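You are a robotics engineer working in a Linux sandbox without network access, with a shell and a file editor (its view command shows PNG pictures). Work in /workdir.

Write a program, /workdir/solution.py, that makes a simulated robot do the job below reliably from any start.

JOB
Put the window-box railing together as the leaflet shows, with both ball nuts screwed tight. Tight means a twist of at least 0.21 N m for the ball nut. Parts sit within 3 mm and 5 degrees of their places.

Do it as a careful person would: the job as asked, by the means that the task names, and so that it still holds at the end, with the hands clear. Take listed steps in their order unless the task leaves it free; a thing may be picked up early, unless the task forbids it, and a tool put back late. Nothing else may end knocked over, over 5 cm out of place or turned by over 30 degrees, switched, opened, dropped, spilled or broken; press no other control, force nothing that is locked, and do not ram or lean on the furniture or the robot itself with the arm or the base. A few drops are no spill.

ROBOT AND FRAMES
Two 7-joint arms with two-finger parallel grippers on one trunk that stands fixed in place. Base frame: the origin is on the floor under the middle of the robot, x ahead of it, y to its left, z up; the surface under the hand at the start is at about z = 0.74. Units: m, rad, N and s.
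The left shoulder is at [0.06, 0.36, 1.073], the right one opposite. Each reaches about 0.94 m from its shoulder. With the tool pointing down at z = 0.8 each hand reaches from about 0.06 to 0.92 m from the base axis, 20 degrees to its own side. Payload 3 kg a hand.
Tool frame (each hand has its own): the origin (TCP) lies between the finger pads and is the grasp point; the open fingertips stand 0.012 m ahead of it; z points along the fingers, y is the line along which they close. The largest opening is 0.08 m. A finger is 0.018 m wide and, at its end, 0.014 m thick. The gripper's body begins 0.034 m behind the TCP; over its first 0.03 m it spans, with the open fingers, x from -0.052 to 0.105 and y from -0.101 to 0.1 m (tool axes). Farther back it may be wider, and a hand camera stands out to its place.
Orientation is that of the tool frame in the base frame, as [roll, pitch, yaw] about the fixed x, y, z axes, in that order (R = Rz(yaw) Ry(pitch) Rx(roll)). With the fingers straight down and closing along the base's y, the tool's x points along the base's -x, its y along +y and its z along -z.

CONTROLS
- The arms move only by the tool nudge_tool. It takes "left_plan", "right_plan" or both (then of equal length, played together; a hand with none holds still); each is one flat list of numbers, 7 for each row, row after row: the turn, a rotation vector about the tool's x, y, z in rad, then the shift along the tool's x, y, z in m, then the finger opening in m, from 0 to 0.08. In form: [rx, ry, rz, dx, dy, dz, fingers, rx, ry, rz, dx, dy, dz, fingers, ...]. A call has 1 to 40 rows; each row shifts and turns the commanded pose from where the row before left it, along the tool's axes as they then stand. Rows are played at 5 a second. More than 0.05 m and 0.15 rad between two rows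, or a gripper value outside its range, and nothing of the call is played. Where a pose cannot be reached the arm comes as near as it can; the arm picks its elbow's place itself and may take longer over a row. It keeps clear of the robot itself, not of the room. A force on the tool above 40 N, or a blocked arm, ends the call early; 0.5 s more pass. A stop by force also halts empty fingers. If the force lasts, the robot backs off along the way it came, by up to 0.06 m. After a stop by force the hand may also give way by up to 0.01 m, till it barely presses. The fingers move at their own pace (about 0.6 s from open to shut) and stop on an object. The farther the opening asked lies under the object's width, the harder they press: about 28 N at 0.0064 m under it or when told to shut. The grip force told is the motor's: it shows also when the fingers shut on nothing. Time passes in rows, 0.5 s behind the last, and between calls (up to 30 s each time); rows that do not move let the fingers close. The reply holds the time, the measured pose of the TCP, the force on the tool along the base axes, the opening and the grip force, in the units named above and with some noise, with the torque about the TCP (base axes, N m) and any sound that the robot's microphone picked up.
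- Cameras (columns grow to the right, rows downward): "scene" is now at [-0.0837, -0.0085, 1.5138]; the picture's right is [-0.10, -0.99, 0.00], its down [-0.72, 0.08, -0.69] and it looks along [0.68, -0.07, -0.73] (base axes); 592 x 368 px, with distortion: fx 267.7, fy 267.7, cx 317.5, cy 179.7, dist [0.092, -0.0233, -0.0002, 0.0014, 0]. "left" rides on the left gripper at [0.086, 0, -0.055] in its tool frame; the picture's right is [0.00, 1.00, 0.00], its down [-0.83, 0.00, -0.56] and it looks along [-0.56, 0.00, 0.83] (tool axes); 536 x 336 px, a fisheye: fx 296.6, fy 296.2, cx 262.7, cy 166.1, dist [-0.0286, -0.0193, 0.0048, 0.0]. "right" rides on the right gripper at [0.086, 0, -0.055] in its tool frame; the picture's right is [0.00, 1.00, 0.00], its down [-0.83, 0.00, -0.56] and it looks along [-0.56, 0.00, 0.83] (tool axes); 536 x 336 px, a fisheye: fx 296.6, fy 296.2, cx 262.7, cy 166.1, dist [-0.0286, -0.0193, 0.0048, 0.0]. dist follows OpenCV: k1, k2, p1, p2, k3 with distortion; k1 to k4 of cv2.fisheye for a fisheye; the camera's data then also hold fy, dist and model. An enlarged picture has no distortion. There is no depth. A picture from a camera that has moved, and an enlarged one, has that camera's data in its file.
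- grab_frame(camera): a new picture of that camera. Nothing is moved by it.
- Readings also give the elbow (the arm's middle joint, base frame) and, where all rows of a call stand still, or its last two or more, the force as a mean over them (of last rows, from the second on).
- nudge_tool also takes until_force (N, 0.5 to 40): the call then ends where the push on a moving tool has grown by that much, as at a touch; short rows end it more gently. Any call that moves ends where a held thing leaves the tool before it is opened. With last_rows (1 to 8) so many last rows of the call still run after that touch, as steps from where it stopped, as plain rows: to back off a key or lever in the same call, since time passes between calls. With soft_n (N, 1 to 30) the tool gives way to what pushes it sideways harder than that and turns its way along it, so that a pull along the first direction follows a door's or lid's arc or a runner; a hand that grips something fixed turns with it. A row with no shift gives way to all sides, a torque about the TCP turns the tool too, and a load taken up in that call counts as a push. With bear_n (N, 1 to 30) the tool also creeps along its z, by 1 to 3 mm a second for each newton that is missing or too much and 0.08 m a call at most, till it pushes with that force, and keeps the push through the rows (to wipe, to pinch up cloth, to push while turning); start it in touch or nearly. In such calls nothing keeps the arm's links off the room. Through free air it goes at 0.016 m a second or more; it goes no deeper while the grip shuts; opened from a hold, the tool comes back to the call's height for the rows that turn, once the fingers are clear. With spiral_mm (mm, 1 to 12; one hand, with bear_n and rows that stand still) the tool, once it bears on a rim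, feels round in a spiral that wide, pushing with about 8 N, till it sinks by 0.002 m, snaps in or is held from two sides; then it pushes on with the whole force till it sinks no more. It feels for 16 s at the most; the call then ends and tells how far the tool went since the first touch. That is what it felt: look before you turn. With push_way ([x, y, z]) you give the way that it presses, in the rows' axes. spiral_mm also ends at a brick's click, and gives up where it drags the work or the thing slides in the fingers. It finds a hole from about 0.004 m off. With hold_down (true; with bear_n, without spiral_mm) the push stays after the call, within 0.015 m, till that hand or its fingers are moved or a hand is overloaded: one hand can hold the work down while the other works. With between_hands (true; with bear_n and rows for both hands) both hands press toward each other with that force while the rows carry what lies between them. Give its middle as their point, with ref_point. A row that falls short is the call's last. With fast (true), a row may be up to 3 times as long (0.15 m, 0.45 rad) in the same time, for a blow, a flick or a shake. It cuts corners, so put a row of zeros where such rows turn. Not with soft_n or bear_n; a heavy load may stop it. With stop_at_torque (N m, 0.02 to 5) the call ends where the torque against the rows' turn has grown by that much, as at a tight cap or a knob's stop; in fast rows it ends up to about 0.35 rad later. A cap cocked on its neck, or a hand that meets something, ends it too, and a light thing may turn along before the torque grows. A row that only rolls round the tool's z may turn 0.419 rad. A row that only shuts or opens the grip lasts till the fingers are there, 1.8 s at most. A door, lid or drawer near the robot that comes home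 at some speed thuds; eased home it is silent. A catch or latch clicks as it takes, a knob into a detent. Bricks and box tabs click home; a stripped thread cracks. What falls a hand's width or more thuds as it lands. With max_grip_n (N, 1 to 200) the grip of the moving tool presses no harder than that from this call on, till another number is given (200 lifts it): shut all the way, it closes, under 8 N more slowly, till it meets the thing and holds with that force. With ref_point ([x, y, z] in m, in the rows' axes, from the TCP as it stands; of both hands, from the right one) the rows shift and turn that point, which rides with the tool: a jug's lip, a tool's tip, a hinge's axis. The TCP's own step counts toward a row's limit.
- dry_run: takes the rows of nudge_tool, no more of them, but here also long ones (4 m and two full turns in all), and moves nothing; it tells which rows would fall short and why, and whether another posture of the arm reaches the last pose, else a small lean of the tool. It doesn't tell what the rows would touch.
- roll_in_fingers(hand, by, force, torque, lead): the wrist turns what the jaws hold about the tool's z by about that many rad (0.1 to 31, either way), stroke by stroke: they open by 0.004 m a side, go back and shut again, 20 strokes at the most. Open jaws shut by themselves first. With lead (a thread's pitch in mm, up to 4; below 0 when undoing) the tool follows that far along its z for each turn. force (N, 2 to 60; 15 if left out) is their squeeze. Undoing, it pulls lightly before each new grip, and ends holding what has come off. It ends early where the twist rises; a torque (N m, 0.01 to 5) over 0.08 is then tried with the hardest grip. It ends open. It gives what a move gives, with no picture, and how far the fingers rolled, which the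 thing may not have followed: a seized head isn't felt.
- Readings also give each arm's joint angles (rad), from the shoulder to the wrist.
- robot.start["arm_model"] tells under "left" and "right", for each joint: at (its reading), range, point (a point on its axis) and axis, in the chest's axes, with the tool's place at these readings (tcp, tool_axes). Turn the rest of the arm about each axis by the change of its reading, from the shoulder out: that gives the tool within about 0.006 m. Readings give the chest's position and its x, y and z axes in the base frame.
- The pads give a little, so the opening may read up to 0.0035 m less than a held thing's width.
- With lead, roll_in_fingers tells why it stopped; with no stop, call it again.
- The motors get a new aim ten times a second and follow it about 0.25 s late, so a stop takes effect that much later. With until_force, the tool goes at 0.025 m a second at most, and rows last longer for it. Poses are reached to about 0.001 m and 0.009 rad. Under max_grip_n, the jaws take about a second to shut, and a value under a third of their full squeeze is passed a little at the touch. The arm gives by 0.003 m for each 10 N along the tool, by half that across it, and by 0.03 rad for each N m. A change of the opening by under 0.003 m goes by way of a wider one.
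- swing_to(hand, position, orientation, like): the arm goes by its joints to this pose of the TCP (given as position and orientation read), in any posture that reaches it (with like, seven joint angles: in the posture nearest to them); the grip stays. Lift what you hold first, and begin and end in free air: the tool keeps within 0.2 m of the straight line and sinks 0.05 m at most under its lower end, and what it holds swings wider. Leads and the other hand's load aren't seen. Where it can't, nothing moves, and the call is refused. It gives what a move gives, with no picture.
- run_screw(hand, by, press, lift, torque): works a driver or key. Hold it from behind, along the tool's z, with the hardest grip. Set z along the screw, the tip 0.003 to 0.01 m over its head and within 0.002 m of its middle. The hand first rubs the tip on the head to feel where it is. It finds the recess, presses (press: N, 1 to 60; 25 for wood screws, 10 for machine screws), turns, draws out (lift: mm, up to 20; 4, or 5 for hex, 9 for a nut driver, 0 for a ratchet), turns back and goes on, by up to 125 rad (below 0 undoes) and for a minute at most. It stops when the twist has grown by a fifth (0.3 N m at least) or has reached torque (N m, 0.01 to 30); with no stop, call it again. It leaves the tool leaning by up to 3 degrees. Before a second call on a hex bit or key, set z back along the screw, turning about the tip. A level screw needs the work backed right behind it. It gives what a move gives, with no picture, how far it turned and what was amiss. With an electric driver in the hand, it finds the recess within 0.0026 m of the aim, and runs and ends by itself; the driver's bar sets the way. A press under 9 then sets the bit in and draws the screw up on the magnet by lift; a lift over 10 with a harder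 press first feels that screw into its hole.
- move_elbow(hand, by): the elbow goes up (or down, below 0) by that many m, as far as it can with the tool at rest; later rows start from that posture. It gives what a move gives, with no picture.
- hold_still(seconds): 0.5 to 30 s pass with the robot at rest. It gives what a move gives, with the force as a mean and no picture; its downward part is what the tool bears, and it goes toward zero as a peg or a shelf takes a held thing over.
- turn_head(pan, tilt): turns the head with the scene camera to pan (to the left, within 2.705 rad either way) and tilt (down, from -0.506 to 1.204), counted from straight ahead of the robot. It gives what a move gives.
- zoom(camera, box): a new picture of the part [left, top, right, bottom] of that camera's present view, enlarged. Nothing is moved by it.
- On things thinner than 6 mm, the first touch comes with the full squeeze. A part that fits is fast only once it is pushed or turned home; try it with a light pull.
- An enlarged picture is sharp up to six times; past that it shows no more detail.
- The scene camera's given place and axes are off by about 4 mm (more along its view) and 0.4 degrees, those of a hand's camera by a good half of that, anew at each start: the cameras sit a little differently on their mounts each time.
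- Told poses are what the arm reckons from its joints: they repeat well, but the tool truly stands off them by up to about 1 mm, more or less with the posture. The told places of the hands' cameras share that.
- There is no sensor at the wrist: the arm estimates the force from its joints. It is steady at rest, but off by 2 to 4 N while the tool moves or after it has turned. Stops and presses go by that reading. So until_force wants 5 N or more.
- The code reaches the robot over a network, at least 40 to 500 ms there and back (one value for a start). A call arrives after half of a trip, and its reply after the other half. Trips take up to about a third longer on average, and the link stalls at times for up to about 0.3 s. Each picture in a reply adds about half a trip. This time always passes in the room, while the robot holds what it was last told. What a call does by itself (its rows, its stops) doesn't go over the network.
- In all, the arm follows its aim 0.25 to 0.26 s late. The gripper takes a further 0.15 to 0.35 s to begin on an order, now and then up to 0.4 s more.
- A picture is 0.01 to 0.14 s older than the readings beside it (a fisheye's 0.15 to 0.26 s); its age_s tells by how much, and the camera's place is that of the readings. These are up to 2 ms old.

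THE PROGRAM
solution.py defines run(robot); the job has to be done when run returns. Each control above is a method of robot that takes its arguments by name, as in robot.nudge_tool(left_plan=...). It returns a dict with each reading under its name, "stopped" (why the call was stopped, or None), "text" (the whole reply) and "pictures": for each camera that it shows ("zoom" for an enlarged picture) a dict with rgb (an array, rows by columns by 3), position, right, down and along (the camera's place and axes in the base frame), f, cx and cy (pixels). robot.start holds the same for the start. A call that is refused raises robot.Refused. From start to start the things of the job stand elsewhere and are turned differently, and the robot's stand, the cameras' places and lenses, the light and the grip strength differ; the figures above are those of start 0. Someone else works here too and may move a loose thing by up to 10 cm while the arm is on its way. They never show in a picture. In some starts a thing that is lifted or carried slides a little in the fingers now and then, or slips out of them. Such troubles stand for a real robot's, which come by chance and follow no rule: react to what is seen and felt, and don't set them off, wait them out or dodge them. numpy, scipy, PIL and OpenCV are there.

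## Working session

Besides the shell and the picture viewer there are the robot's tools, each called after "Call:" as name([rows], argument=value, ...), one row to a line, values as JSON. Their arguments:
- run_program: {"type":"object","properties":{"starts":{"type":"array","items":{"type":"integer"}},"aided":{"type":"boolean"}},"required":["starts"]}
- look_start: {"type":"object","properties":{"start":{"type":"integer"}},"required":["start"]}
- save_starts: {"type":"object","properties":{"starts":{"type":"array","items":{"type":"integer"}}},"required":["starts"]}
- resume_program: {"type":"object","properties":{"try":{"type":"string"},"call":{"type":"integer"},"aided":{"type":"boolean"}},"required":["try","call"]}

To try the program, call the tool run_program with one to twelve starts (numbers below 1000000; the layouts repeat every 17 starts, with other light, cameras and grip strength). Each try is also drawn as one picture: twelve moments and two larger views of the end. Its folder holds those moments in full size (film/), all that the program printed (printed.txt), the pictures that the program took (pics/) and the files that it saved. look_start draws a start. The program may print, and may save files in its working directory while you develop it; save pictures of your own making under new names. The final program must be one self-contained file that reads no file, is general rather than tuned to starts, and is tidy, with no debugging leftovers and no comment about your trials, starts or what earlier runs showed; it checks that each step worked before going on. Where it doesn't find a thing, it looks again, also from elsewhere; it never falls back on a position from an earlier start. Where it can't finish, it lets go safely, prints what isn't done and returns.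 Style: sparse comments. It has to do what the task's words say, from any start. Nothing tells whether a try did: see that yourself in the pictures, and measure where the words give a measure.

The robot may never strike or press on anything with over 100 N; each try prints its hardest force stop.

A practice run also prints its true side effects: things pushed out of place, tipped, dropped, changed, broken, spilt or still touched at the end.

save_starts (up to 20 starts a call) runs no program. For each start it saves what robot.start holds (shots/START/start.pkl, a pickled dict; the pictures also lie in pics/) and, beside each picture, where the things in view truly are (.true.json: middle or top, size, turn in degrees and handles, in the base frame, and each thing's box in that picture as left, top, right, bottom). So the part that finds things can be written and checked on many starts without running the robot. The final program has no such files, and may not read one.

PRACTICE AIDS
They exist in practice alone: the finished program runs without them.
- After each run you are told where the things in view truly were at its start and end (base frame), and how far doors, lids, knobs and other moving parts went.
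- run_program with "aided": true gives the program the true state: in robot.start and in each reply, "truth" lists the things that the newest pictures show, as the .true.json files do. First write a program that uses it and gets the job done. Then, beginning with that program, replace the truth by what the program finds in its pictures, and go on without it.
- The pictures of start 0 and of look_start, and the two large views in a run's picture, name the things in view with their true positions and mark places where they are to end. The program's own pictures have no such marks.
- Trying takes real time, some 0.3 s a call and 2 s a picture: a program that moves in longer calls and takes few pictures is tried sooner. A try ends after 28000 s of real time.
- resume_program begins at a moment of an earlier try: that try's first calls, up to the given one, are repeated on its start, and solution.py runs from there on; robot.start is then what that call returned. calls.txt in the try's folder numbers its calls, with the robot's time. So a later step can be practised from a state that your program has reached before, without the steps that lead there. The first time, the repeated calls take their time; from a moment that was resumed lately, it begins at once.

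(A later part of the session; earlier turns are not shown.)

```bash
cd /workdir && cat src/d_arm.py src/e_plan.py
```

```text
# ---------------------------------------------------------------- arms

OPEN = 0.08
ZOOM_LIMIT = 0.13


class Trouble(Exception):
    """A step did not go as planned; a part may have gone astray near some place."""

    def __init__(self, words, part=None, near=None):
        super().__init__(words)
        self.part, self.near = part, part.middle if near is None and part else near


def hand_pose(p, yaw=0.0, lean=0.0):
    """Fingers down, the camera on the robot's side at yaw 0; lean swings the fingers away from the camera."""
    return frame(p, Z * yaw) @ frame(rot=-Y * lean) @ frame(rot=Y * np.pi)


def finger_shape(width):
    solids = []
    for side in (1, -1):
        def slab(z, inner, outer, half):
            return [(x, side * (width / 2 + y), z) for x in (-half, half) for y in (inner, outer)]
        solids += [slab(0.012, 0, 0.014, 0.009) + slab(-0.007, 0, 0.016, 0.0095),
                   slab(-0.007, 0.009, 0.016, 0.0095) + slab(-0.036, 0.018, 0.027, 0.0105)]
    return Shape(solids)


class Arm:
    def __init__(self, robot, name):
        self.robot, self.name = robot, name
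        start = robot.start
        model = start['arm_model'][name]
        chest = frame(start['chest position'], np.array(start['chest axes']).T)
        self.zero, self.limits = np.array(model['at']), np.array(model['range'])
        self.points = apply(chest, model['point'])
        self.axes = np.array(model['axis']) @ chest[:3, :3].T
        self.axes /= norm(self.axes, axis=1, keepdims=True)
        self.tool = chest @ frame(model['tcp'], Rotation.from_matrix(np.array(model['tool_axes']).T).as_matrix())
        self.side = np.sign(self.points[0, 1])
        self.opening, self.rested, self.parked = OPEN, True, False
        self.held = self.grip = self.clasp = self.origin = None
        self.note(start)
        self.lens = start['pictures'][name]
        self.camera = inv(self.pose) @ View(self.lens).told
        self.mount = np.eye(4)

    def note(self, reply):
        n = self.name
        self.pose = frame(reply[n + '_position'], Rotation.from_euler('xyz', reply[n + '_orientation']).as_matrix())
        self.joints, self.width = np.array(reply[n + '_joint angles']), reply[n + '_width']
        self.force = np.array(reply[n + '_wrist_force'])
        return reply

    def forward(self, q):
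        """The tool's pose and each joint's point and axis."""
        T, points, axes = np.eye(4), [], []
        for point, axis, angle in zip(self.points, self.axes, q - self.zero):
            points.append(T[:3, :3] @ point + T[:3, 3])
            axes.append(T[:3, :3] @ axis)
            R = cv2.Rodrigues(axis * angle)[0]
            T = T @ frame(point - R @ point, R)
        return T @ self.tool, np.array(points), np.array(axes)

    def solve(self, T, near=None):
        """Joint angles for the tool pose T with the elbow up, or swung out as in near; None if there are none."""
        out = T[:3, 3] - 0.2 * T[:3, 2] - self.points[0]
        if norm(out) > 0.81:
            return None
        q = np.array([np.arctan2(out[1], out[0]) * self.axes[0, 2], 0.2, 0, 1.8, 0, 1.2, 0]) if near is None else near * 1.0
        if near is None:
            now, _, axes = self.forward(q)
            q[6] = wrap(yaw_of(T) - yaw_of(now)) * np.sign(axes[6, 2])
        free = [0, 1, 3, 4, 5, 6]
        for _ in range(25):
            now, points, axes = self.forward(q)
            miss = np.r_[T[:3, 3] - now[:3, 3], 0.3 * cv2.Rodrigues(T[:3, :3] @ now[:3, :3].T)[0].ravel()]
            if norm(miss) < 2e-4:
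                q[6] = wrap(q[6] - self.limits[6].mean()) + self.limits[6].mean()
                fits = (q > self.limits[:, 0] + 0.08) & (q < self.limits[:, 1] - 0.08)
                return q if fits.all() and q[3] > 0.68 else None
            J = np.c_[np.cross(axes, now[:3, 3] - points), 0.3 * axes].T[:, free]
            change = np.linalg.solve(J.T @ J + 1e-4 * np.eye(6), J.T @ miss)
            q[free] += change * min(1, 0.5 / np.abs(change).max())
            q[3] = max(q[3], 0.55)
        return None

    def links(self, q):
        """The tool's pose, and capsules (end, end, radius) round the forearm and wrist."""
        T, points, axes = self.forward(q)
        wrist, elbow, across, down = points[5], points[3], -self.side * axes[5], T[:3, 2]
        along = axes[4] * np.sign(axes[4] @ (wrist - elbow))
        knuckle = T[:3, 3] - 0.207 * down
        return T, [(wrist - 0.384 * along, wrist - 0.2 * along, 0.062), (elbow - 0.06 * across, elbow + 0.06 * across, 0.065),
                   (wrist - 0.2 * along + 0.05 * across, wrist + 0.085 * across, 0.05),
                   (wrist - 0.01 * across, wrist + 0.085 * across, 0.055), (wrist, knuckle, 0.052),
                   (knuckle - 0.04 * down, knuckle + 0.07 * down, 0.05)]

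    def call(self, control, **arguments):
        self.rested = control == 'hold_still'
        reply = self.note(getattr(self.robot, control)(**arguments))
        if self.held and self.width < self.clasp - 0.007:
            part, self.held = self.held, None
            raise Trouble(f'a {part.kind} slipped out of the fingers', part, self.pose[:3, 3])
        return reply

    def swing(self, q):
        """Goes by the joints to the posture q; where that is refused, in stages, or else row by row."""
        for stages in (1, 3):
            try:
                for like in np.linspace(self.joints, q, stages + 1)[1:]:
                    T = self.forward(like)[0]
                    self.call('swing_to', hand=self.name, position=T[:3, 3].tolist(), like=like.tolist(),
                              orientation=Rotation.from_matrix(T[:3, :3]).as_euler('xyz').tolist())
                return
            except self.robot.Refused:
                pass
        for like in np.linspace(self.joints, q, int(np.abs(q - self.joints).max() / 0.5) + 2)[1:]:
            self.go(self.forward(like)[0])

    def play(self, rows, **options):
        reply = None
        for i in range(0, len(rows), 40):
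            reply = self.call('nudge_tool', **{self.name + '_plan': np.ravel(rows[i:i + 40]).tolist()}, **options)
            if reply['stopped']:
                break
        return reply

    def follow(self, path, **options):
        """Goes through the poses, a row for each; gives the reason if it was stopped."""
        steps = [inv(a) @ b for a, b in zip([self.pose] + path, path)]
        return self.play([[*rotvec(s), *s[:3, 3], self.opening] for s in steps], **options)['stopped']

    def move(self, T, step=0.03, **options):
        whole = inv(self.pose) @ T
        n = max(1, int(np.ceil(max(norm(whole[:3, 3]) / step, norm(rotvec(whole)) / 0.13))))
        return self.follow([between(self.pose, T, i / n) for i in range(1, n + 1)], **options)

    def go(self, T, step=0.045):
        """A move through free air."""
        if self.move(T, step):
            raise Trouble('the arm was stopped on its way')

    def home_in(self, T, point=(0, 0, 0), within=0.0005):
        """Goes to T and corrects till the point, given in the tool's frame, is truly at its place."""
        for _ in range(5):
            stopped = self.move(T)
            if stopped or (norm((apply(self.pose, point) - apply(T, point))[:2]) < within
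                           and norm(rotvec(inv(self.pose) @ T)) < 0.012):
                return stopped

    def set_fingers(self, opening, **options):
        self.opening = opening
        self.play([[0, 0, 0, 0, 0, 0, opening]] * 2, **options)

    def eye_pose(self, point, distance, yaw=0.0, lean=0.0):
        """The tool pose from which the camera looks at point."""
        T = hand_pose((0, 0, 0), yaw, lean)
        return shifted(T, np.array(point) - apply(T @ self.camera, Z * distance))

    def look(self, points, margin=0.01):
        """An enlarged picture of the points and their surroundings."""
        if not self.rested:
            self.call('hold_still', seconds=0.5)
        q = apply(inv(self.pose @ self.camera), np.atleast_2d(points))
        pad = margin / norm(q, axis=1).min()
        radius = np.hypot(q[:, 0], q[:, 1]) + 1e-9
        angle = np.minimum(np.arctan2(radius, q[:, 2]), 1.2)
        bent = angle * np.polyval([*self.lens['dist'][::-1], 1], angle ** 2)
        uv = q[:, :2] * (bent / radius)[:, None]
        middle, half = (uv.min(0) + uv.max(0)) / 2, np.maximum(np.ptp(uv, axis=0) / 2 + pad, ZOOM_LIMIT)
        size = np.array(self.lens['rgb'].shape[1::-1])
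        low, high = ((middle + s * half) * self.lens['f'] + (self.lens['cx'], self.lens['cy']) for s in (-1, 1))
        low = np.clip(low, 0, size - 40)
        high = np.clip(high, low + 40, size)
        pic = self.robot.zoom(camera=self.name, box=[int(v) for v in (*low, *high)])['pictures']['zoom']
        view = View(pic, self.mount)
        view.tool = view.told @ inv(self.camera)
        view.hand = view.blockers = [(finger_shape(self.width), view.tool)]
        return view


# ---------------------------------------------------------------- planning

PALM = np.array([[(-0.021, -0.102, -0.1), (0.021, 0.102, -0.034)], [(-0.032, -0.09, -0.1), (0.032, 0.09, -0.07)],
                 [(-0.053, -0.018, -0.09), (-0.02, 0.018, -0.046)], [(0.02, -0.015, -0.095), (0.094, 0.015, -0.049)],
                 [(0.02, -0.015, -0.085), (0.106, 0.015, -0.06)], [(-0.048, 0, -0.15), (0.03, 0.092, -0.1)],
                 [(-0.01, -0.102, -0.125), (0.01, 0, -0.1)]])
PALM_CORNERS = np.array([corner for box in PALM for corner in itertools.product(*box.T)])
TIPS = np.array([(-0.009, 0, 0.012), (0.009, 0, 0.012)])
LEANS = [0, 0.15, -0.15, 0.3, -0.3, 0.42, -0.42, 0.55, -0.55, -0.7, -0.85]
SLANT, PADS, MOST_DROP, PEEK = -1.2, 0.007, 0.06, 0.06

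# source and goal are the part's poses as the grasp sees them; grasp is the tool's pose in that frame.
Move = namedtuple('Move', 'cost arm grasp goal part source opening', defaults=(None, None, None))


def hand_boxes(opening, load=None):
    """Boxes round the hand, its fingers and what it holds, in the tool's frame."""
    w = opening / 2
    finger = np.array([[(-0.009, w, -0.007), (0.009, w + 0.0145, 0.012)],
                       [(-0.01, w + 0.005, -0.02), (0.01, w + 0.021, -0.007)],
                       [(-0.0105, w + 0.005, -0.036), (0.0105, w + 0.027, -0.02)]])
    boxes = [PALM, finger, np.sort(finger * (1, -1, 1), axis=1)]
    if load is not None:
        for piece in np.array_split(load[np.argsort(load[:, np.argmax(np.ptp(load, axis=0))])], 4):
            boxes.append([[piece.min(0), piece.max(0)]])
    return np.concatenate(boxes)


def box_gap(P, boxes):
    return norm(np.maximum(0, np.maximum(boxes[:, 0] - P[:, None], P[:, None] - boxes[:, 1])), axis=2).min(initial=1)


def cloud(things):
    return np.vstack([np.zeros((0, 3))] + [apply(thing.pose, thing.shape.dots) for thing in things])


def gap(arm, q, boxes, dots):
    """The arm's least distance from the dots and the table at the joint angles q, exact up to 0.04 m."""
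    T, capsules = arm.links(q)
    P = apply(inv(T), dots)
    P = P[((P > boxes.min((0, 1)) - 0.04) & (P < boxes.max((0, 1)) + 0.04)).all(1)]
    least = min(box_gap(P, boxes), apply(T, PALM_CORNERS)[:, 2].min() - TABLE - 0.002)
    for a, b, radius in capsules:
        P = dots[dots[:, 2] > min(a[2], b[2]) - radius - 0.05] - a
        along = np.clip(P @ (b - a) / ((b - a) @ (b - a)), 0, 1)
        least = min(least, norm(P - along[:, None] * (b - a), axis=1).min(initial=1) - radius - 0.01,
                    min(a[2], b[2]) - radius - TABLE)
    return least


def path_gap(arm, postures, boxes, dots, enough=0.0):
    """The least gap on the way through the postures, or the first one found under enough."""
    least = 1
    for a, b in zip(postures, postures[1:]):
        length = norm(arm.forward(a)[0][:3, 3] - arm.forward(b)[0][:3, 3]) + 0.15 * np.abs(a - b).max()
        for t in np.linspace(0, 1, int(length / 0.025) + 2):
            least = min(least, gap(arm, a + t * (b - a), boxes, dots))
            if least < enough:
                return least
    return least


def postures_for(arm, poses, near=None):
    """Joint angles for the poses, if one leads smoothly to the next."""
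    postures = [near]
    for T in poses:
        q = arm.solve(T, postures[-1])
        if q is None or (postures[-1] is not None and np.abs(q - postures[-1]).max() > 2):
            return None
        postures.append(q)
    return postures[1:]


def path_cost(arm, poses, boxes, dots):
    """What speaks against taking the hand through the poses; infinite where it can't be done."""
    postures = postures_for(arm, poses)
    least = path_gap(arm, postures, boxes, dots, 0.0028) if postures else 0
    if least < 0.0028:
        return np.inf
    q, across = postures[0], -arm.side * poses[0][1, 3]
    return (40 * max(0, 0.014 - least) + 0.03 * (q[6] - arm.limits[6].mean()) ** 2 + 1.5 * max(0, 0.95 - q[3])
            + max(0, across - 0.1))


def raised(grasp, rests):
    """The grasp drawn up till the fingertips clear the table in each of the part's rests."""
    for rest in rests:
        grasp = shifted(grasp, rest[2, :3] * max(0, TABLE + 0.002 - apply(rest @ grasp, TIPS)[:, 2].min()))
    return grasp


def grasp_for(kind, lean, side=1, rests=(upright(0, 0),)):
    """A grasp that closes along the part's x."""
    return raised(hand_pose(Z * KIT[kind].hold, side * np.pi / 2, lean) @ frame(-Z * 0.004), rests)


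def variants(kind, T):
    return [T @ frame(rot=Z * 2 * np.pi * k / KIT[kind].turns) for k in range(KIT[kind].turns)]


def overlook(arm, T):
    """The tool pose T drawn back along the fingers till the hand is above the work, or a little where that is too far."""
    high = T @ frame(Z * max((1.0 - T[2, 3]) * T[2, 2] ** 2, 0.09) / T[2, 2])
    return high if arm.solve(high) is not None else T @ frame(-Z * PEEK)


def slanted(grasp, share=1.0):
    """The grasp turned about the pads towards a slant at which the hand can pass down beside a post."""
    turn = share * (SLANT - np.arctan2(grasp[1, 2], -grasp[2, 2]))
    return frame(Z * PADS, X * turn) @ frame(-Z * PADS) @ grasp


def lift_for(move):
    if move.goal is None:
        return PICKET_LENGTH + 0.02
    return 0.05 if move.part.kind == 'picket' and not move.part.fallen else 0.015


def by_cost(moves):
    return sorted((move for move in moves if move.cost < np.inf), key=lambda move: move.cost)


def fittings(arm, kind, entry, grasp, dots):
    """Ways to put a part on, given its pose at the entry. A view across the railing is the best."""
    kit, moves = KIT[kind], []
    for T in variants(kind, entry):
        deep = shifted(T, -Z * kit.depth)
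        poses = [deep @ grasp, shifted(T, Z * 0.025) @ grasp]
        if 'collar' in kind:
            if T[0, 1] > 0.5:
                continue
            low = shifted(T, Z * (kit.seat + MOST_DROP - kit.entry))
            poses = [low @ slanted(grasp)] + [deep @ slanted(grasp, share) for share in (1, 0.5)] + poses
        cost = path_cost(arm, poses, hand_boxes(kit.width + 0.01), dots)
        moves.append(Move(cost + 0.15 * abs(T[1, 1]), arm, grasp, T))
    return by_cost(moves)


def ways_to_fit(arms, kind, entry, dots):
    """The easiest of them for each arm and lean. The rail and the nuts want an upright hand."""
    return [move._replace(cost=move.cost + 1.5 * abs(lean) + 0.1 * arm.parked)
            for arm in arms for lean in (LEANS[:1] if kind in ('rail', 'ball nut') else LEANS[:-1])
            for move in fittings(arm, kind, entry, grasp_for(kind, lean), dots)[:1]]


def fitting_moves(puts, part):
    """Moves that take a part straight to its place. A fallen picket is taken by either end, to hang upright."""
    if not part.fallen:
        return [move._replace(part=part, source=source, opening=KIT[part.kind].width)
                for move in puts for source in variants(part.kind, part.pose)]
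    arms = {move.arm for move in puts if part.kind == 'picket'}
    ends = [(part.pose, part.tilt), (part.pose @ frame(Z * PICKET_LENGTH, Y * np.pi), np.pi - part.tilt)]
    return [Move(1.5 * abs(lean) + 0.1 * arm.parked, arm, grasp_for('picket', lean - side * tilt, side, [source]),
                 None, part, source, KIT['picket'].width)
            for arm in arms for source, tilt in ends for side in (1, -1) for lean in LEANS[:5]]


def shifting_moves(arms, part):
    """Moves that leave a part as it rests, with the goal at the origin. The closing fingers may turn it or push it aside."""
    kit, corners, moves = KIT[part.kind], part.corners, []
    rest = resting(part.kind, min(kit.rests, key=lambda tilt: abs(tilt - part.tilt)))
    middle = part.middle if part.fallen else apply(part.pose, Z * kit.hold)
    length = np.ptp(part.shape.corners[:, 2]) * part.fallen
    for turn, along, aside in itertools.product(np.arange(24) * np.pi / 12, {0, 0.2, -0.2}, (0, 0.017, -0.017)):
        yaw, skew = yaw_of(part.pose) + np.pi / 2 + turn, wrap(turn, np.pi / 2)
        point, across = middle + along * length * part.pose[:3, 2], hand_pose(middle, yaw)[:3, 1]
        width = 2 * np.abs((corners - point) @ across - aside).max()
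        if width <= OPEN - 0.01 and (length or not along):
            source = shifted(part.spun(skew), across * ((point - middle) @ across + aside))
            for lean in LEANS[:1] if part.kind == 'rail' else LEANS:
                grasp = inv(source) @ hand_pose(point + across * aside, yaw, lean) @ frame(-Z * 0.004)
                grasp = raised(grasp, (source, shifted(rest, Z * TABLE)))
                cost = 1.5 * abs(lean) + 3 * abs(along) + 55 * min(abs(width - kit.width), 0.01) + 10 * max(0, width - kit.width)
                moves += [Move(cost + 0.1 * arm.parked, arm, grasp, rest, part, source, width) for arm in arms]
    return moves


def righting_moves(arms, part):
    """Moves that tip a fallen part towards upright, with the goal at the origin."""
    rest, moves = resting(part.kind, max(KIT[part.kind].rights, part.tilt - 1.5)), []
    sources = [T for T in variants(part.kind, part.pose) if abs(T[2, 0]) < 0.2 and T[2, 1] > -0.2]
    for arm, source, side, lean in itertools.product(arms, sources, (1, -1), LEANS):
        grasp = grasp_for(part.kind, lean - side * part.tilt, side, (source, shifted(rest, Z * TABLE)))
        drop = max(0, 0.006 - apply(rest @ grasp, PALM_CORNERS)[:, 2].min())
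        if drop < 0.008:
            moves.append(Move(abs(lean) + 30 * drop + 0.1 * arm.parked, arm, grasp, shifted(rest, Z * drop), part, source,
                              KIT[part.kind].width))
    return moves


def easiest(moves, dots, limit=np.inf, slack=0.0):
    """The moves whose picks can be made at a cost within the slack of the best, with the fingers' opening."""
    found = []
    for move in by_cost(moves):
        T = move.source @ move.grasp
        if move.cost < limit and postures_for(move.arm, [T, shifted(T, Z * lift_for(move))]):
            over = overlook(move.arm, T)
            for spare, penalty in ((0.02, 0), (0.01, 0.1)):
                opening = min(move.opening + spare, OPEN)
                cost = path_cost(move.arm, [T, over], hand_boxes(opening), dots)
                if move.cost + cost < limit and norm((over - T)[:3, 3]) < PEEK + 0.01:
                    cost += 0.6 if way_up(move.arm, over, move.arm.solve(over), 1.04, hand_boxes(opening), dots) else np.inf
                if move.cost + cost + penalty < limit:
                    found.append(move._replace(cost=move.cost + cost + penalty, opening=opening))
                    limit = min(limit, found[-1].cost + slack)
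                    if cost < 0.3:
                        break
    return [move for move in by_cost(found) if move.cost <= limit]


def set_down_cost(move, goal, dots):
    T = goal @ move.grasp
    return path_cost(move.arm, [shifted(T, Z * 0.04), T, T @ frame(-Z * 0.055)],
                     hand_boxes(move.opening - 0.008), dots)


def way_up(arm, T, q, height, boxes, dots):
    """A pose with the hand at the height, straight away from T through free air, and its joint angles."""
    if height <= T[2, 3]:
        return T, q
    inward = (arm.points[0] - T[:3, 3]) * (1, 1, 0)
    inward /= norm(inward)
    enough = min(0.004, gap(arm, q, boxes, dots) - 0.001)
    for way in (Z, T[:3, 2] / T[2, 2], Z + 0.3 * inward, Z + 0.6 * inward, Z + inward):
        poses = [shifted(T, way * t * (height - T[2, 3])) for t in (0.5, 1)]
        postures = postures_for(arm, poses, q)
        if postures and path_gap(arm, [q] + postures, boxes, dots, enough) >= enough:
            return poses[1], postures[1]
    return None


# A route is a list of tool poses, gone to in a straight line, and of postures, swung to by the joints.

def high_route(arm, T, q, boxes, dots):
    """Rises as far as needed, swings over and comes down to T."""
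    for room, height in itertools.product((0.025, 0.008), (0, 1.0, 1.04, 1.08, 1.13, 1.18, 1.23, 1.28)):
        start = way_up(arm, arm.pose, arm.joints, height, boxes, dots)
        end = way_up(arm, T, q, height, boxes, dots)
        if start and end and path_gap(arm, [start[1], end[1]], boxes, dots, room) >= room:
            return [start[0]] * (start[0] is not arm.pose) + [end[1]] + [T] * (end[0] is not T)
    return None


def low_route(arm, T, q, boxes, dots, inland):
    """Keeps a load low, round a corner if need be, and rises near T and far from the table's edges."""
    here, there = arm.pose[:3, 3], T[:3, 3]
    lowest = min(apply(arm.pose, list(itertools.product(*box.T)))[:, 2].min() for box in boxes)

    def free(*postures):
        return path_gap(arm, postures, boxes, dots, 0.012) >= 0.012

    def level(a, b):
        heights = [arm.forward(posture)[0][2, 3] for posture in np.linspace(a, b, 7)]
        return min(heights) > heights[0] - 0.025 and free(a, b)

    starts = []
    for start, first in filter(None, (way_up(arm, arm.pose, arm.joints, here[2] + TABLE + height - lowest, boxes, dots)
                                      for height in (0.075, 0.11))):
        corners = [arm.solve(frame(start[:3, 3] - X * ahead, pose[:3, :3])) for ahead in (0.07, 0.14, 0.21, 0.28)
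                   for pose in (T, start) if inland(here - X * ahead) > 0.07]
        starts += [(start, [first])] + [(start, [first, c]) for c in corners if c is not None and level(first, c)]
    spots = [here, there] + [there + r * np.array([np.cos(a), np.sin(a), 0])
                             for r in (0.09, 0.12, 0.16, 0.22) for a in np.arange(12) * np.pi / 6]
    spots.sort(key=lambda p: norm((p - there)[:2]) + 0.2 * norm((p - here)[:2]) + max(0, p[0] - there[0])
               + 2 * max(0, 0.16 - inland(p)))
    for spot, (z, group) in itertools.product(spots, [(z, list(g)) for z, g in itertools.groupby(starts, lambda s: s[0][2, 3])]):
        low, high = (frame((*spot[:2], height), T[:3, :3]) for height in (z, max(z, there[2])))
        postures = postures_for(arm, [high, low], q)
        for start, legs in group if postures and free(*postures[::-1], q) else ():
            if level(legs[-1], postures[1]):
                steps = [(start, arm.pose, start), *((leg, 0, 1) for leg in legs[1:]), (postures[1], legs[-1], postures[1]),
                         (high, low, high), (T, high, T)]
                return [step for step, a, b in steps if not np.allclose(a, b, atol=0.002)]
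    return None


def retreat(arm, boxes, dots):
    """A pose a little farther up, on the way that leaves the hand the most room."""
    inward = (arm.points[0] - arm.pose[:3, 3]) * (1, 1, 0)
    ways = [Z, Z - arm.pose[:3, 2], Z + inward / norm(inward), 0.3 * Z - arm.pose[:3, 2]]
    ways = [0.1 * way / norm(way) for way in ways]
    return shifted(arm.pose, max(ways, key=lambda way: min(
        0.02, *(box_gap(apply(inv(shifted(arm.pose, t * way)), dots), boxes) for t in (0.1, 0.25, 0.5, 0.75, 1)))))
```

```bash
cd /workdir && sed -n 1,330p src/f_job.py
```

```text
# ---------------------------------------------------------------- the job

SURVEY = {'right': [(-0.1, -0.22), (-0.1, -0.46), (0.11, -0.46), (0.13, -0.2), (0.15, -0.03)],
          'left': [(-0.1, 0.05), (-0.1, 0.42), (0.11, 0.36), (0.15, 0.08)]}
TWIST = 0.27
PATIENCE = 25


class Job:
    def __init__(self, robot):
        self.robot = robot
        self.arms = [Arm(robot, 'right'), Arm(robot, 'left')]
        self.base = self.rack = self.leaflet = self.table = self.shore = self.bare = None
        self.loose, self.fitted, self.grasps, self.doubts = [], {}, [], []

    # ---- what is where

    def things(self, but=()):
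        everything = [self.base, self.rack, self.leaflet, *self.loose, *self.fitted.values()]
        return [thing for thing in everything if thing is not None and thing not in but]

    def obstacles(self, part=None):
        return cloud(self.things([part]))

    def place(self, kind, y, level='seat'):
        return self.base.pose @ frame((0, y, getattr(KIT[kind], level)))

    def inland(self, point):
        """How far a point is from the table's edges."""
        return self.shore[tuple(np.clip((point[:2] - CORNER) / CELL, 0, np.array(CELLS) - 1).astype(int))]

    def missing(self):
        have = [thing.kind for thing in self.things()]
        return {kind: len(KIT[kind].places) - have.count(kind) for kind in KIT if len(KIT[kind].places) > have.count(kind)}

    def is_new(self, thing):
        core = thing.shape.bounds.mean(1) + 0.7 * (thing.shape.bounds - thing.shape.bounds.mean(1))
        return thing.kind in self.missing() and box_gap(apply(inv(thing.pose), self.obstacles()), core) > 0

    def prepare(self, views, but=()):
        prepare(views, table_grid(self.base.pose[:2, 3] if self.base else (0.62, 0), (0.21, 0.5)), self.things(but))
        return views

    def scene_views(self, pan, tilt):
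        self.robot.turn_head(pan=pan, tilt=tilt)
        self.robot.hold_still(seconds=0.5)
        lens = self.robot.start['pictures']['scene']
        boxes = [np.array([left, -0.4, left + 0.9, 0.4]) * lens['f'] + [lens['cx'], lens['cy']] * 2 for left in (-0.7, -0.2)]
        return self.prepare([View(self.robot.zoom(camera='scene', box=[int(v) for v in box])['pictures']['zoom'])
                             for box in boxes])

    def find_work(self):
        """Finds the base and the leaflet with the head's camera."""
        for pan, tilt in ((0, 0.72), (-0.2, 0.62), (0.2, 0.85), (0.45, 0.7), (-0.45, 0.75)):
            views = self.scene_views(pan, tilt)
            if self.base is None:
                self.base = next((base for score, base in find(views, 'base', 3) if score > 0.5), None)
            pose, support = max((find_leaflet(view) for view in views), key=lambda found: found[1])
            if self.leaflet is None and support > 0.35:
                self.leaflet = Thing('leaflet', pose)
            if self.base and self.leaflet:
                return
        if self.base is None:
            raise Trouble('the base is not in sight')

    def survey_view(self, arm, spot, distance=0.45):
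        for lean in (-0.3, -0.15, 0, 0.15, 0.3):
            T = arm.eye_pose((*spot[:2], TABLE), distance, 0, lean)
            T = shifted(T, Z * max(0, 1.07 - T[2, 3]))
            if arm.solve(T) is not None:
                arm.opening = OPEN
                self.travel(arm, T)
                return [arm.look((*spot[:2], TABLE), 0.2)]
        return []

    def get_bearings(self, arm):
        """Looks over the arm's side of the table, and at the base from all round to calibrate the hand's camera."""
        views = sum((self.survey_view(arm, apply(self.base.pose, (*spot, 0))) for spot in SURVEY[arm.name]), [])
        base, _ = settle([v for v in views if v.shows(self.base) > 0.3], self.base, 0.021, 0.003, (-0.02, 0, 0.02))
        y, close = arm.side * POSTS[1], []
        post = [(0, y, STUD_TOP), (0, y, 0.02), (0, 0.65 * y, TUBE_TOP)]
        for yaw, lean in ((0, 0.35), (1.2, 0), (0, 0), (-1.2, 0), (-2.4, 0)):
            T = hand_pose(apply(base, (0, y, 0.3)), yaw * arm.side, lean)
            if arm.solve(T) is not None:
                self.travel(arm, T)
                close.append(arm.look(apply(base, post), 0.015))
        arm.mount, base, support = calibrate(close + views, base)
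        if support < 0.5:
            raise Trouble('the base cannot be measured')
        self.base.pose = base
        return views

    def find_pickets(self, views):
        """Finds the rack and the pickets that stand in it."""
        if 'picket' in self.missing() and not any(part.kind == 'picket' for part in self.loose):
            found = find(self.prepare(views, [self.rack]), 'rack', 2, self.table)
            self.rack = next((rack for score, rack in found if score > 0.3), self.rack)
        for x in SLOTS if self.rack and 'picket' in self.missing() else ():
            picket = Thing('picket', self.rack.pose @ frame((x, 0, SLOT_FLOOR)))
            if all(norm(picket.middle - other.middle) > 0.02 for other in self.loose):
                showing = [v for v in self.prepare(views) if v.shows(picket) > 0.4]
                if showing:
                    pose = search(showing, picket.shape, [picket.pose], 0.009, 0.0015)
                    picket.pose, support = refine(showing, picket.shape, pose, (0.002, 0.002, 0, 0.01, 0.01, 0))
                    if support > 0.5 and likeness(showing, picket) > 0.2 and 'picket' in self.missing():
                        self.loose.append(picket)

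    def survey(self):
        for arm in self.arms:
            self.park(arm)
        self.find_work()
        views = sum((self.get_bearings(arm) for arm in self.arms), [])
        self.table = table_cells(layer(self.prepare(views), 'table', 0), self.base.pose[:2, 3])
        self.shore = cv2.distanceTransform(self.table.astype(np.uint8), cv2.DIST_L2, 3) * CELL
        self.find_pickets(views)
        for kinds in (['rail'], ['post collar', 'ball nut', 'picket collar', 'finial']):
            self.prepare(views)
            found = sum((find(views, kind, len(KIT[kind].places) + 3, self.table) for kind in kinds), [])
            for score, thing in sorted(found, key=lambda f: -f[0]):
                if score > 0.45 and self.is_new(thing):
                    self.loose.append(thing)
        self.bare = layer(self.prepare(views), 'table', 0) * self.table
        self.look_round(self.rack.middle if self.rack and 'picket' in self.missing() else self.base.middle)

    def find_base_again(self):
        """Measures the base anew, in case it has been moved with all that is on it."""
        arm, railing = min(self.arms, key=lambda arm: arm.parked), [self.base, *self.fitted.values()]
        views = sum((self.survey_view(arm, apply(self.base.pose, (-0.03, y, 0)), 0.5) for y in (-0.1, 0.1)), [])
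        pose, support = settle(self.prepare(views, [self.base]), self.base, 0.012, 0.003, (-0.02, 0, 0.02))
        if support < 0.5:
            support, base = max([(0, None), *find(self.prepare(views, railing), 'base', 2, self.table)], key=lambda f: f[0])
            pose = base.pose if support > 0.4 else self.base.pose
        change = pose @ frame(rot=Z * np.pi * (abs(yaw_of(inv(self.base.pose) @ pose)) > 2)) @ inv(self.base.pose)
        for thing in railing:
            thing.pose = change @ thing.pose

    def inspect(self, arm, thing, views):
        """Close pictures settle how a thing lies that the wide ones showed; gives a score and the thing."""
        if thing.kind != 'picket':
            return identify(self.prepare([arm.look(thing.corners, 0.025)]), thing)
        ends = self.prepare([arm.look(apply(thing.pose, Z * z), 0.02) for z in (0, PICKET_LENGTH)])
        thing.pose, support = refine(views + ends, thing.shape, thing.pose, (0.003, 0.002, 0.004, 0.02, 0.02, 0), 0.005,
                                     frame(Z * PICKET_LENGTH / 2))
        return support, thing

    def find_strays(self, arm, views):
        """Adds the missing parts that the last picture shows, whichever way up they lie."""
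        self.find_pickets(views)
        self.prepare(views)
        found = [f for kind, count in self.missing().items() for tilt in KIT[kind].rests
                 for f in find(views, kind, count + 2, self.table, tilt)]
        tried = []
        for score, thing in sorted(found, key=lambda f: -f[0]):
            again = any(other.kind == thing.kind and norm(other.middle - thing.middle) < 0.02 for other in tried)
            if score > 0.35 and not again and self.is_new(thing) and views[-1].shows(thing) > 0.6:
                tried.append(thing)
                if thing.kind != 'rail':
                    score, thing = self.inspect(arm, thing, views)
                if score > 0.5 and self.is_new(thing):
                    self.loose.append(thing)

    def look_round(self, near):
        """Looks for missing parts, first where they were seen last, then all over the table."""
        nearest = min(self.arms, key=lambda arm: norm(arm.points[0] - near) + 0.15 * arm.parked)
        spots = [(arm, apply(self.base.pose, (*spot, 0))) for arm in self.arms for spot in SURVEY[arm.name]]
        spots += [(arm, spot + (0.05, -0.07 * arm.side, 0)) for arm, spot in spots]
        spots.sort(key=lambda s: norm(s[1] - near) + 0.3 * (s[0] is not nearest))
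        views = []
        for arm, spot in [(nearest, near + (0, side, 0)) for side in (0, 0.1, -0.1)] + spots:
            for view in self.survey_view(arm, spot, 0.38) if self.missing() else ():
                views = views[-2:] + [view]
                self.find_strays(arm, views)

    # ---- getting about

    def park(self, arm):
        if not arm.parked:
            self.fly(arm, hand_pose((0.3, arm.side * 0.62, 1.15), arm.side * 0.6))
            arm.parked = True

    def travel(self, arm, T):
        for other in self.arms:
            if other is not arm:
                self.park(other)
        arm.parked = False
        self.fly(arm, T)

    def fly(self, arm, T):
        """Goes to T by a free route; where there is none, it first draws back."""
        q = arm.solve(T)
        if q is None:
            raise Trouble('a place is out of reach')
        dots = self.obstacles(arm.held)
        boxes = hand_boxes(max(arm.width, arm.opening), None if arm.held is None else apply(arm.grip, arm.held.shape.dots))
        while True:
            route = low_route(arm, T, q, boxes, dots, self.inland) if arm.held else None
            route = high_route(arm, T, q, boxes, dots) if route is None else route
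            if route is not None:
                break
            height = arm.pose[2, 3]
            if height < 1.15:
                arm.go(retreat(arm, boxes, dots))
            if arm.pose[2, 3] < height + 0.02:
                raise Trouble('there is no free way for the arm')
        for step in route:
            if step.ndim == 1:
                arm.swing(step)
            else:
                arm.go(step, 0.025 if arm.held and abs(step[2, 3] - arm.pose[2, 3]) < 0.02 else 0.045)

    # ---- picking

    def aim(self, move):
        """Looks at the part from over it; gives its pose as the grasp sees it."""
        arm, part = move.arm, move.part
        view, = self.prepare([arm.look(part.corners, 0.02)], [part])
        before = part.pose
        if part.kind == 'picket':
            spread = (0.002, 0, 0.002, 0, 0.02, 0) if part.fallen else (0.001, 0.001, 0, 0.01, 0.01, 0.02)
            part.pose, support = refine([view], part.shape, before, spread, 0.004)
        else:
            part.pose, support = settle([view], part, 0.006, 0.001, turns_to_try(part))
        if support < 0.45 or (likeness([view], part) < 0.15 and clarity(view, part) < 0.45):
            raise Trouble(f'a {part.kind} is not where it was', part)
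        return part.pose @ inv(before) @ move.source

    def take(self, move):
        arm, part = move.arm, move.part
        self.grasps.append(move.source @ move.grasp)
        self.travel(arm, overlook(arm, move.source @ move.grasp))
        arm.opening = move.opening
        source = self.aim(move)
        T = source @ move.grasp
        arm.home_in(T @ frame(-Z * 0.05), within=0.003)
        for _ in range(3):
            before = norm(arm.pose[:3, 3] - T[:3, 3])
            arm.move(T, step=0.02, until_force=8)
            short = norm(arm.pose[:3, 3] - T[:3, 3])
            if short < 0.001 or short > before - 0.002:
                break
        if short < 0.004:
            arm.set_fingers(0, max_grip_n=8 if move.goal is None else 200)
        width = np.ptp(apply(inv(move.grasp), part.shape.corners)[:, 1])
        if short >= 0.004 or not width - 0.006 < arm.width < move.opening - 0.006:
            arm.set_fingers(move.opening, max_grip_n=200)
            arm.move(overlook(arm, T))
            raise Trouble(f'the grasp missed a {part.kind}', part)
        arm.held, arm.clasp, arm.origin = part, min(width, arm.width), source
        arm.grip = inv(move.grasp @ frame(apply(inv(T), arm.pose[:3, 3]) * (1, 0, 1)))
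        arm.go(shifted(arm.pose, Z * lift_for(move)), step=0.015)

    def measure(self, arm, view, swing=0.16):
        """Finds how the part sits in the fingers, where it may have slid or turned."""
        part, T = arm.held, view.tool @ arm.grip
        self.prepare([view], [part])
        pads, step = frame(Z * KIT[part.kind].hold), min(0.08, 0.004 / part.shape.size)
        starts = [T @ pads @ frame(rot=X * a) @ inv(pads) for a in np.arange(-swing, swing + 1e-3, step)]
        slid = search([view], part.shape, starts, 0.009, 0.0015, T[:3, 1:3].T)
        fits = [refine([view], part.shape, U, (0.0006, 0.001, 0.001, 0.02, 0.004, 0.004), 0.003, pads) for U in (T, slid)]
        part.pose, support = fits[int(fits[1][1] > fits[0][1] + 0.08)]
        if support < 0.45 or clarity(view, part) < 0.25:
            raise Trouble(f'a {part.kind} cannot be made out in the fingers', part, arm.origin[:3, 3])
        arm.grip = inv(view.tool) @ part.pose

    def hang(self, move, y):
        """Grips a picket firmly that has swung upright in the fingers; gives the move that takes it on from there."""
        arm = move.arm
        arm.set_fingers(0, max_grip_n=200)
        pads, up = Z * KIT['picket'].hold, (arm.pose @ arm.grip)[2]
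        arm.grip = arm.grip @ frame(pads, X * np.arctan2(-up[1], up[2])) @ frame(-pads)
        self.measure(arm, arm.look(apply(arm.pose @ arm.grip, bar(0.04, 0, 0.13))), 0.4)
        grasp, dots = inv(arm.grip), self.obstacles(move.part)
        slots = [T for x in SLOTS for T in variants('picket', self.rack.pose @ frame((x, 0, SLOT_FLOOR)))]
        arm.origin = min(slots, key=lambda T: set_down_cost(move._replace(grasp=grasp), T, dots))
        moves = fittings(arm, 'picket', self.place('picket', y, 'entry'), grasp, dots)
        if not moves:
            raise Trouble('a picket hangs too crooked', move.part, arm.origin[:3, 3])
        return moves[0]._replace(part=move.part)

    # ---- fitting

    def sight(self, arm, y):
        """Measures the part in the hand and, in the same picture, its place; gives the place's pose at the entry."""
        part = arm.held
        entry = self.place(part.kind, y, 'entry')
        target = self.fitted['picket', y] if part.kind in ('picket collar', 'finial') else self.base
        view = arm.look(np.vstack([apply(arm.pose @ arm.grip, part.shape.corners),
                                   apply(entry, bar(0.02, -0.045 * (part.kind != 'picket'), 0))]), 0.004)
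        self.measure(arm, view)
        self.prepare([view], [target])
        if target is self.base:
            point = np.array([0, y, KIT[part.kind].entry])
            pose, support = refine([view], target.shape, target.pose, (0.002, 0.002, 0, 0, 0, 0.002), 0.003, frame(point))
        else:
            point = Z * PICKET_LENGTH
            pose, support = refine([view], target.shape, target.pose, (0.0005, 0.0005, 0, 0.012, 0.012, 0.02), 0.003)
        if support < 0.4:
            raise Trouble(f'the place for a {part.kind} cannot be made out')
        return frame(apply(pose, point), entry[:3, :3])

    def insert(self, move, y):
        """Puts the part on as deep as the hand can from above; gives its pose at the entry."""
        arm, kind, kit = move.arm, move.part.kind, KIT[move.part.kind]
        turn = frame(rot=(inv(self.base.pose) @ move.goal)[:3, :3])
        aside = -0.055 * X * (kind == 'rail')
        beyond = 0.003 * (kit.entry - kit.depth < kit.seat + 0.001)
        within, doubt = (0.001, 0.008) if kind == 'picket' else (0.0005, 0.0025)
        for attempt in range(4):
            above = shifted(self.place(kind, y, 'entry'), Z * 0.025 + aside) @ turn @ inv(arm.grip)
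            arm.go(above) if attempt else self.travel(arm, above)
            entry = self.sight(arm, y) @ turn
            foot = arm.grip[:3, 3]
            arm.home_in(shifted(entry, Z * (doubt + 0.0015)) @ inv(arm.grip), foot, within)
            for step, force in ((0.005, 10), (0.002, 14)):
                arm.move(shifted(entry, -Z * (kit.depth + beyond)) @ inv(arm.grip), step=step, until_force=force)
                sunk = entry[2, 3] - apply(arm.pose, foot)[2]
                if sunk > kit.depth - doubt:
                    return entry
            arm.go(shifted(arm.pose, Z * (sunk + 0.025)), step=0.01)
        raise Trouble(f'a {kind} does not go on')

    def lower(self, arm):
        """Swings the hand, with a light grip, out from over the bar, and slides the collar down beside it."""
        part, grasp, start = arm.held, inv(arm.grip), arm.pose @ arm.grip
        arm.set_fingers(0, max_grip_n=5)
        arm.follow([shifted(start, -Z * 0.008 * min(t, 1)) @ slanted(grasp, t)
                    for t in (*np.linspace(0.04, 1.04, 26), 1.02, 1)])
        arm.grip = inv(slanted(grasp))
```

```bash
cd /workdir && sed -n 330,600p src/f_job.py
```

```text
        arm.grip = inv(slanted(grasp))
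        boxes, dots = hand_boxes(arm.width + 0.011), self.obstacles(part)
        for drop in np.arange(0, MOST_DROP + 0.001, 0.005):
            T = shifted(start, Z * (TABLE + TUBE_TOP + drop - start[2, 3])) @ slanted(grasp)
            q = arm.solve(T, arm.joints)
            if q is not None and gap(arm, q, boxes, dots) > 0.005:
                break
        arm.move(T, step=0.01, until_force=12, max_grip_n=10)

    def screw(self, arm, entry):
        """Runs the nut down its stud, and tries it with the hardest grip; tells whether it bore TWIST."""
        arm.held, tight = None, False
        T = shifted(entry, -Z * KIT['ball nut'].depth) @ grasp_for('ball nut', 0)
        if norm(rotvec(inv(arm.pose) @ T)) > 0.04:
            arm.set_fingers(0.04)
            arm.home_in(T)
        for i, by in enumerate((16, 16, 8, 5, 5, 5)):
            stopped = arm.call('roll_in_fingers', hand=arm.name, by=by, force=20, torque=TWIST, lead=1.25)['stopped']
            arm.opening = 0.046
            if stopped or i > 1:
                start = frame(T[:3, 3] - Z * 0.006, arm.pose[:3, :3]) @ frame(rot=-Z * 0.6)
                arm.home_in(start)
                arm.set_fingers(0, max_grip_n=200)
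                stopped = arm.play([[0, 0, 0.05, 0, 0, 0, 0]] * 8, stop_at_torque=TWIST)['stopped']
                tight, gone = bool(stopped) and rotvec(inv(start) @ arm.pose)[2] < 0.3, arm.width < 0.02
                arm.set_fingers(0.046)
                if tight or gone:
                    break
        arm.move(arm.pose @ frame(-Z * 0.055))
        return tight

    def let_go(self, arm):
        part = arm.held
        part.pose, arm.held = arm.pose @ arm.grip, None
        arm.set_fingers(arm.width + 0.011, max_grip_n=200)
        arm.move(arm.pose @ frame(-Z * 0.055))

    def seated(self, arm, kind, y):
        """The part, if it shows at its place from where the hand is or from another side."""
        part = Thing(kind, self.place(kind, y))
        spread = (0.0005, 0.0005, 0.002, 0.01, 0.01, 0.02) if kind == 'picket' else (0.001, 0.001, 0.003, 0, 0, 0.05)
        for T in (arm.pose, *(arm.eye_pose(part.middle, 0.33, yaw, 0.1) for yaw in (0.25, -0.25))):
            if T is arm.pose or arm.solve(T) is not None:
                if T is not arm.pose:
                    self.travel(arm, T)
                view, = self.prepare([arm.look(part.corners, 0.01)])
                pose, support = refine([view], part.shape, part.pose, spread, 0.003)
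                seen = Thing(kind, pose)
                if (support > 0.55 and clarity(view, seen) > 0.4 and abs(pose[2, 3] - part.pose[2, 3]) < 0.003
                        and (LOOKS[kind][0] != 'brass' or likeness([view], seen) > 0.3)):
                    return seen
        return None

    def fit(self, move, y):
        arm, part = move.arm, move.part
        self.take(move)
        try:
            entry = self.insert(self.hang(move, y) if move.goal is None else move, y)
            if part.kind == 'ball nut':
                tight = self.screw(arm, entry)
            else:
                if 'collar' in part.kind:
                    self.lower(arm)
                self.let_go(arm)
        except Trouble as trouble:
            if arm.held or part.kind == 'ball nut' or norm((trouble.near - self.place(part.kind, y)[:3, 3])[:2]) > 0.04:
                raise
            self.free_hands()
        self.loose.remove(part)
        self.fitted[part.kind, y] = Thing(part.kind, self.place(part.kind, y))
        if part.kind == 'ball nut':
            self.find_base_again()
        self.confirm(arm, part.kind, y)
        if part.kind == 'ball nut' and not tight and (part.kind, y) in self.fitted:
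            self.doubts.append('a ball nut may not be tight')

    def confirm(self, arm, kind, y):
        """Checks the part just fitted. One that shows neither there nor anywhere else is taken to be on, with a doubt."""
        part = self.fitted.pop((kind, y))
        count = len(self.loose)
        seen = self.seated(arm, kind, y)
        if seen is None:
            self.look_round(part.middle)
            if any(other.kind == kind for other in self.loose[count:]):
                return
            self.doubts.append(f'a {kind} may not sit right')
        self.fitted[kind, y] = seen or part

    # ---- moving parts to where they can be taken

    def set_down(self, arm, goal):
        self.travel(arm, shifted(goal, Z * 0.05) @ inv(arm.grip))
        arm.home_in(shifted(goal, Z * 0.04) @ inv(arm.grip), arm.grip[:3, 3], 0.001)
        arm.move(shifted(goal, -Z * 0.003) @ inv(arm.grip), step=0.005, until_force=7)
        self.let_go(arm)

    def put_back(self, arm):
        """Sets what the hand holds down where it came from, or else on what is below it."""
        part = arm.held
        try:
            self.set_down(arm, arm.origin)
            part.pose = arm.origin
        except Trouble:
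            if arm.held:
                arm.move(shifted(arm.pose, Z * (TABLE - arm.pose[2, 3])), step=0.005, until_force=7)
                self.let_go(arm)
            self.loose.remove(part)

    def free_spots(self, part, dots):
        """Poses on the bare table with room for the part and the fingers, the handiest first."""
        spots, long = [], part.shape.size > 0.1
        half = np.ptp(apply(resting(part.kind, KIT[part.kind].rests[0]), part.shape.corners), axis=0) / 2
        half = np.full(2, half.max() + 0.01) if part.fallen and not long else half[:2]
        floor = np.mgrid[-half[0] - 0.015:half[0] + 0.015:0.004, -half[1] - 0.015:half[1] + 0.015:0.004, 0:1].reshape(3, -1).T
        box = np.array([[(*-half, 0), (*half, 0.05)]])
        yaws = (0, np.pi / 2, 0.8, -0.8) if long else (0,)
        for x, y, yaw in itertools.product(np.arange(-0.22, 0.2, 0.025), np.arange(-0.5, 0.7, 0.035), yaws):
            T = self.base.pose @ upright(x, y, yaw, 0)
            cells = ((apply(T, floor)[:, :2] - CORNER) / CELL).astype(int)
            if (cells >= 0).all() and (cells < CELLS).all() and self.bare[tuple(cells.T)].mean() > 0.9:
                room = box_gap(apply(inv(T), dots[::3]), box)
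                crowd = sum(max(0, 0.12 - norm((other.middle - T[:3, 3])[:2])) for other in self.loose if other is not part)
                if room > 0.025 and norm((T[:3, 3] - part.middle)[:2]) > 0.03:
                    way = 0.3 * norm((T[:3, 3] - part.middle)[:2]) + 3 * max(0, 0.085 - self.inland(T[:3, 3]))
                    spots.append((np.hypot(x + 0.15, 0.4 * y) + 3 * max(0, 0.05 - room) + 2 * crowd + way, T))
        return [T for _, T in sorted(spots, key=lambda spot: spot[0])]

    def easiest(self, moves, dots, *bounds):
        """As easiest, but a grasp that has been tried before counts as harder."""
        def tries(T):
            return sum(norm(T[:3, 3] - old[:3, 3]) < 0.006 and norm(T[:3, :3] - old[:3, :3]) < 0.15 for old in self.grasps[-6:])

        return easiest([move._replace(cost=move.cost + 0.3 * tries(move.source @ move.grasp)) for move in moves], dots, *bounds)

    def relay(self, moves, suits):
        """Makes one of the moves, ending on a free spot at a pose that suits; tells whether there was a way."""
        if not moves:
            return False
        part = moves[0].part
        dots = self.obstacles(part)
        moves = self.easiest(moves, dots, np.inf, 0.3)[:4]
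        turns = 2 if part.shape.size > 0.1 else 8 if part.fallen else 4
        for spot in self.free_spots(part, dots)[:40] if moves else ():
            ends = [move._replace(goal=spot @ frame(rot=Z * 2 * np.pi * k / turns) @ move.goal) for move in moves for k in range(turns)]
            for move in by_cost(end._replace(cost=end.cost + set_down_cost(end, end.goal, dots)) for end in ends)[:3]:
                skew = 0 if part.fallen else yaw_of(inv(move.source) @ part.pose)
                there = Thing(part.kind, move.goal @ frame(rot=Z * skew))
                if move.cost < moves[0].cost + 0.9 and suits(there):
                    self.carry(move, there)
                    return True
        return False

    def carry(self, move, there):
        fallen = move.part.fallen
        self.take(move)
        self.set_down(move.arm, move.goal)
        move.part.pose = there.pose
        if fallen:
            self.loose.remove(move.part)
            self.look_round(there.middle)

    def railing_before(self, kind):
        """The things that stay put, with the railing as it will stand when the kind's turn comes."""
        kinds = list(KIT)[:list(KIT).index(kind)]
        return cloud([thing for thing in self.things() if thing.kind not in KIT]
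                     + [Thing(other, self.place(other, y)) for other in kinds for y in KIT[other].places])

    def handy(self, part):
        """Whether the part can be taken easily when its turn comes."""
        moves = [move for move in shifting_moves(self.arms, part) if move.cost < (0.15 if part.kind == 'ball nut' else 0.5)]
        return bool(easiest(moves, self.railing_before(part.kind), 0.8))

    def bring_forward(self, part, suits):
        """Stands the part up or moves it to a better spot; tells whether there was a way."""
        if part.fallen == (part.kind == 'picket'):
            return self.relay(shifting_moves(self.arms, part), suits)
        if part.kind == 'picket':
            return False
        dots = self.obstacles(part)
        return (self.relay(righting_moves(self.arms, part), lambda there: True)
                or self.relay(shifting_moves(self.arms, part), lambda there: easiest(righting_moves(self.arms, there), dots, 1.5)))

    def make_reachable(self, parts, suits):
        """Moves one of the parts, or else a neighbour that may be in the hand's way."""
        if any(self.bring_forward(part, suits) for part in parts):
            return True
        pairs = [(norm((other.middle - part.middle)[:2]), other, part) for part in parts for other in self.loose
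                 if other not in parts and other.kind != 'picket']
        return any(self.bring_forward(other, lambda there: norm(there.middle - part.middle) > 0.14 and self.handy(there))
                   for distance, other, part in sorted(pairs, key=lambda pair: pair[0]) if distance < 0.13)

    def clear_the_way(self):
        """Moves forward one of the parts that the pickets would shut in; tells whether it did."""
        parts = [part for part in self.loose if part.kind != 'picket' and (part.fallen or not self.handy(part))]
        return self.make_reachable(parts, self.handy)

    # ---- the steps

    def advance(self, kind, y):
        """Makes one move towards having a part of the kind at the place y."""
        parts = [part for part in self.loose if part.kind == kind]
        if not parts:
            raise Trouble(f'a {kind} is not to be found', near=self.base.middle)
        if kind == 'picket' and y == HOLES[0] and self.clear_the_way():
            return
        puts = ways_to_fit(self.arms, kind, self.place(kind, y, 'entry'), cloud([t for t in self.things() if t not in parts]))
        best = []
        for part in parts:
            best = self.easiest(fitting_moves(puts, part), self.obstacles(part), best[0].cost if best else np.inf) or best
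        if best:
            self.fit(best[0], y)
        elif not self.make_reachable(parts, lambda there: easiest(fitting_moves(puts, there), self.obstacles(), 1.5)):
            raise Trouble(f'no {kind} can be reached', near=parts[0].middle)

    def free_hands(self):
        for arm in self.arms:
            if arm.held:
                self.put_back(arm)
            if arm.opening < 0.005:
                arm.set_fingers(0.05, max_grip_n=200)

    def recover(self, trouble):
        """Forgets what may have been moved, and looks for it."""
        self.free_hands()
        near, kind = trouble.near, trouble.part and trouble.part.kind
        if near is None:
            self.find_base_again()
            near = self.base.middle
        self.loose = [part for part in self.loose if part is not trouble.part and not part.kind == kind == 'picket'
                      and norm((part.middle - near)[:2]) > 0.06]
        self.look_round(near)

    def complete(self, kind, y):
        trouble, met = None, []
        for _ in range(PATIENCE):
            if (kind, y) in self.fitted:
                return
            try:
                if trouble:
                    self.recover(trouble)
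                trouble = None
                self.advance(kind, y)
            except Trouble as latest:
                trouble = latest
                met.append(str(trouble))
                if met.count(met[-1]) > 5:
                    break
        raise trouble or Trouble(f'a {kind} does not get to its place')

    def assemble(self):
        self.survey()
        for kind in KIT:
            for y in KIT[kind].places:
                self.complete(kind, y)

    def finish(self):
        self.free_hands()
        for arm in self.arms:
            self.park(arm)


def run(robot):
    job = Job(robot)
    for stage in (job.assemble, job.finish):
        try:
            stage()
        except (Trouble, robot.Refused) as trouble:
            print('Stopped:', trouble)
    undone = [kind for kind in KIT for y in KIT[kind].places if (kind, y) not in job.fitted]
    notes = [f'{undone.count(kind)} x {kind} not fitted' for kind in KIT if kind in undone] + job.doubts
    print('Not done: ' + '; '.join(notes) if notes else 'The railing is assembled.')
```

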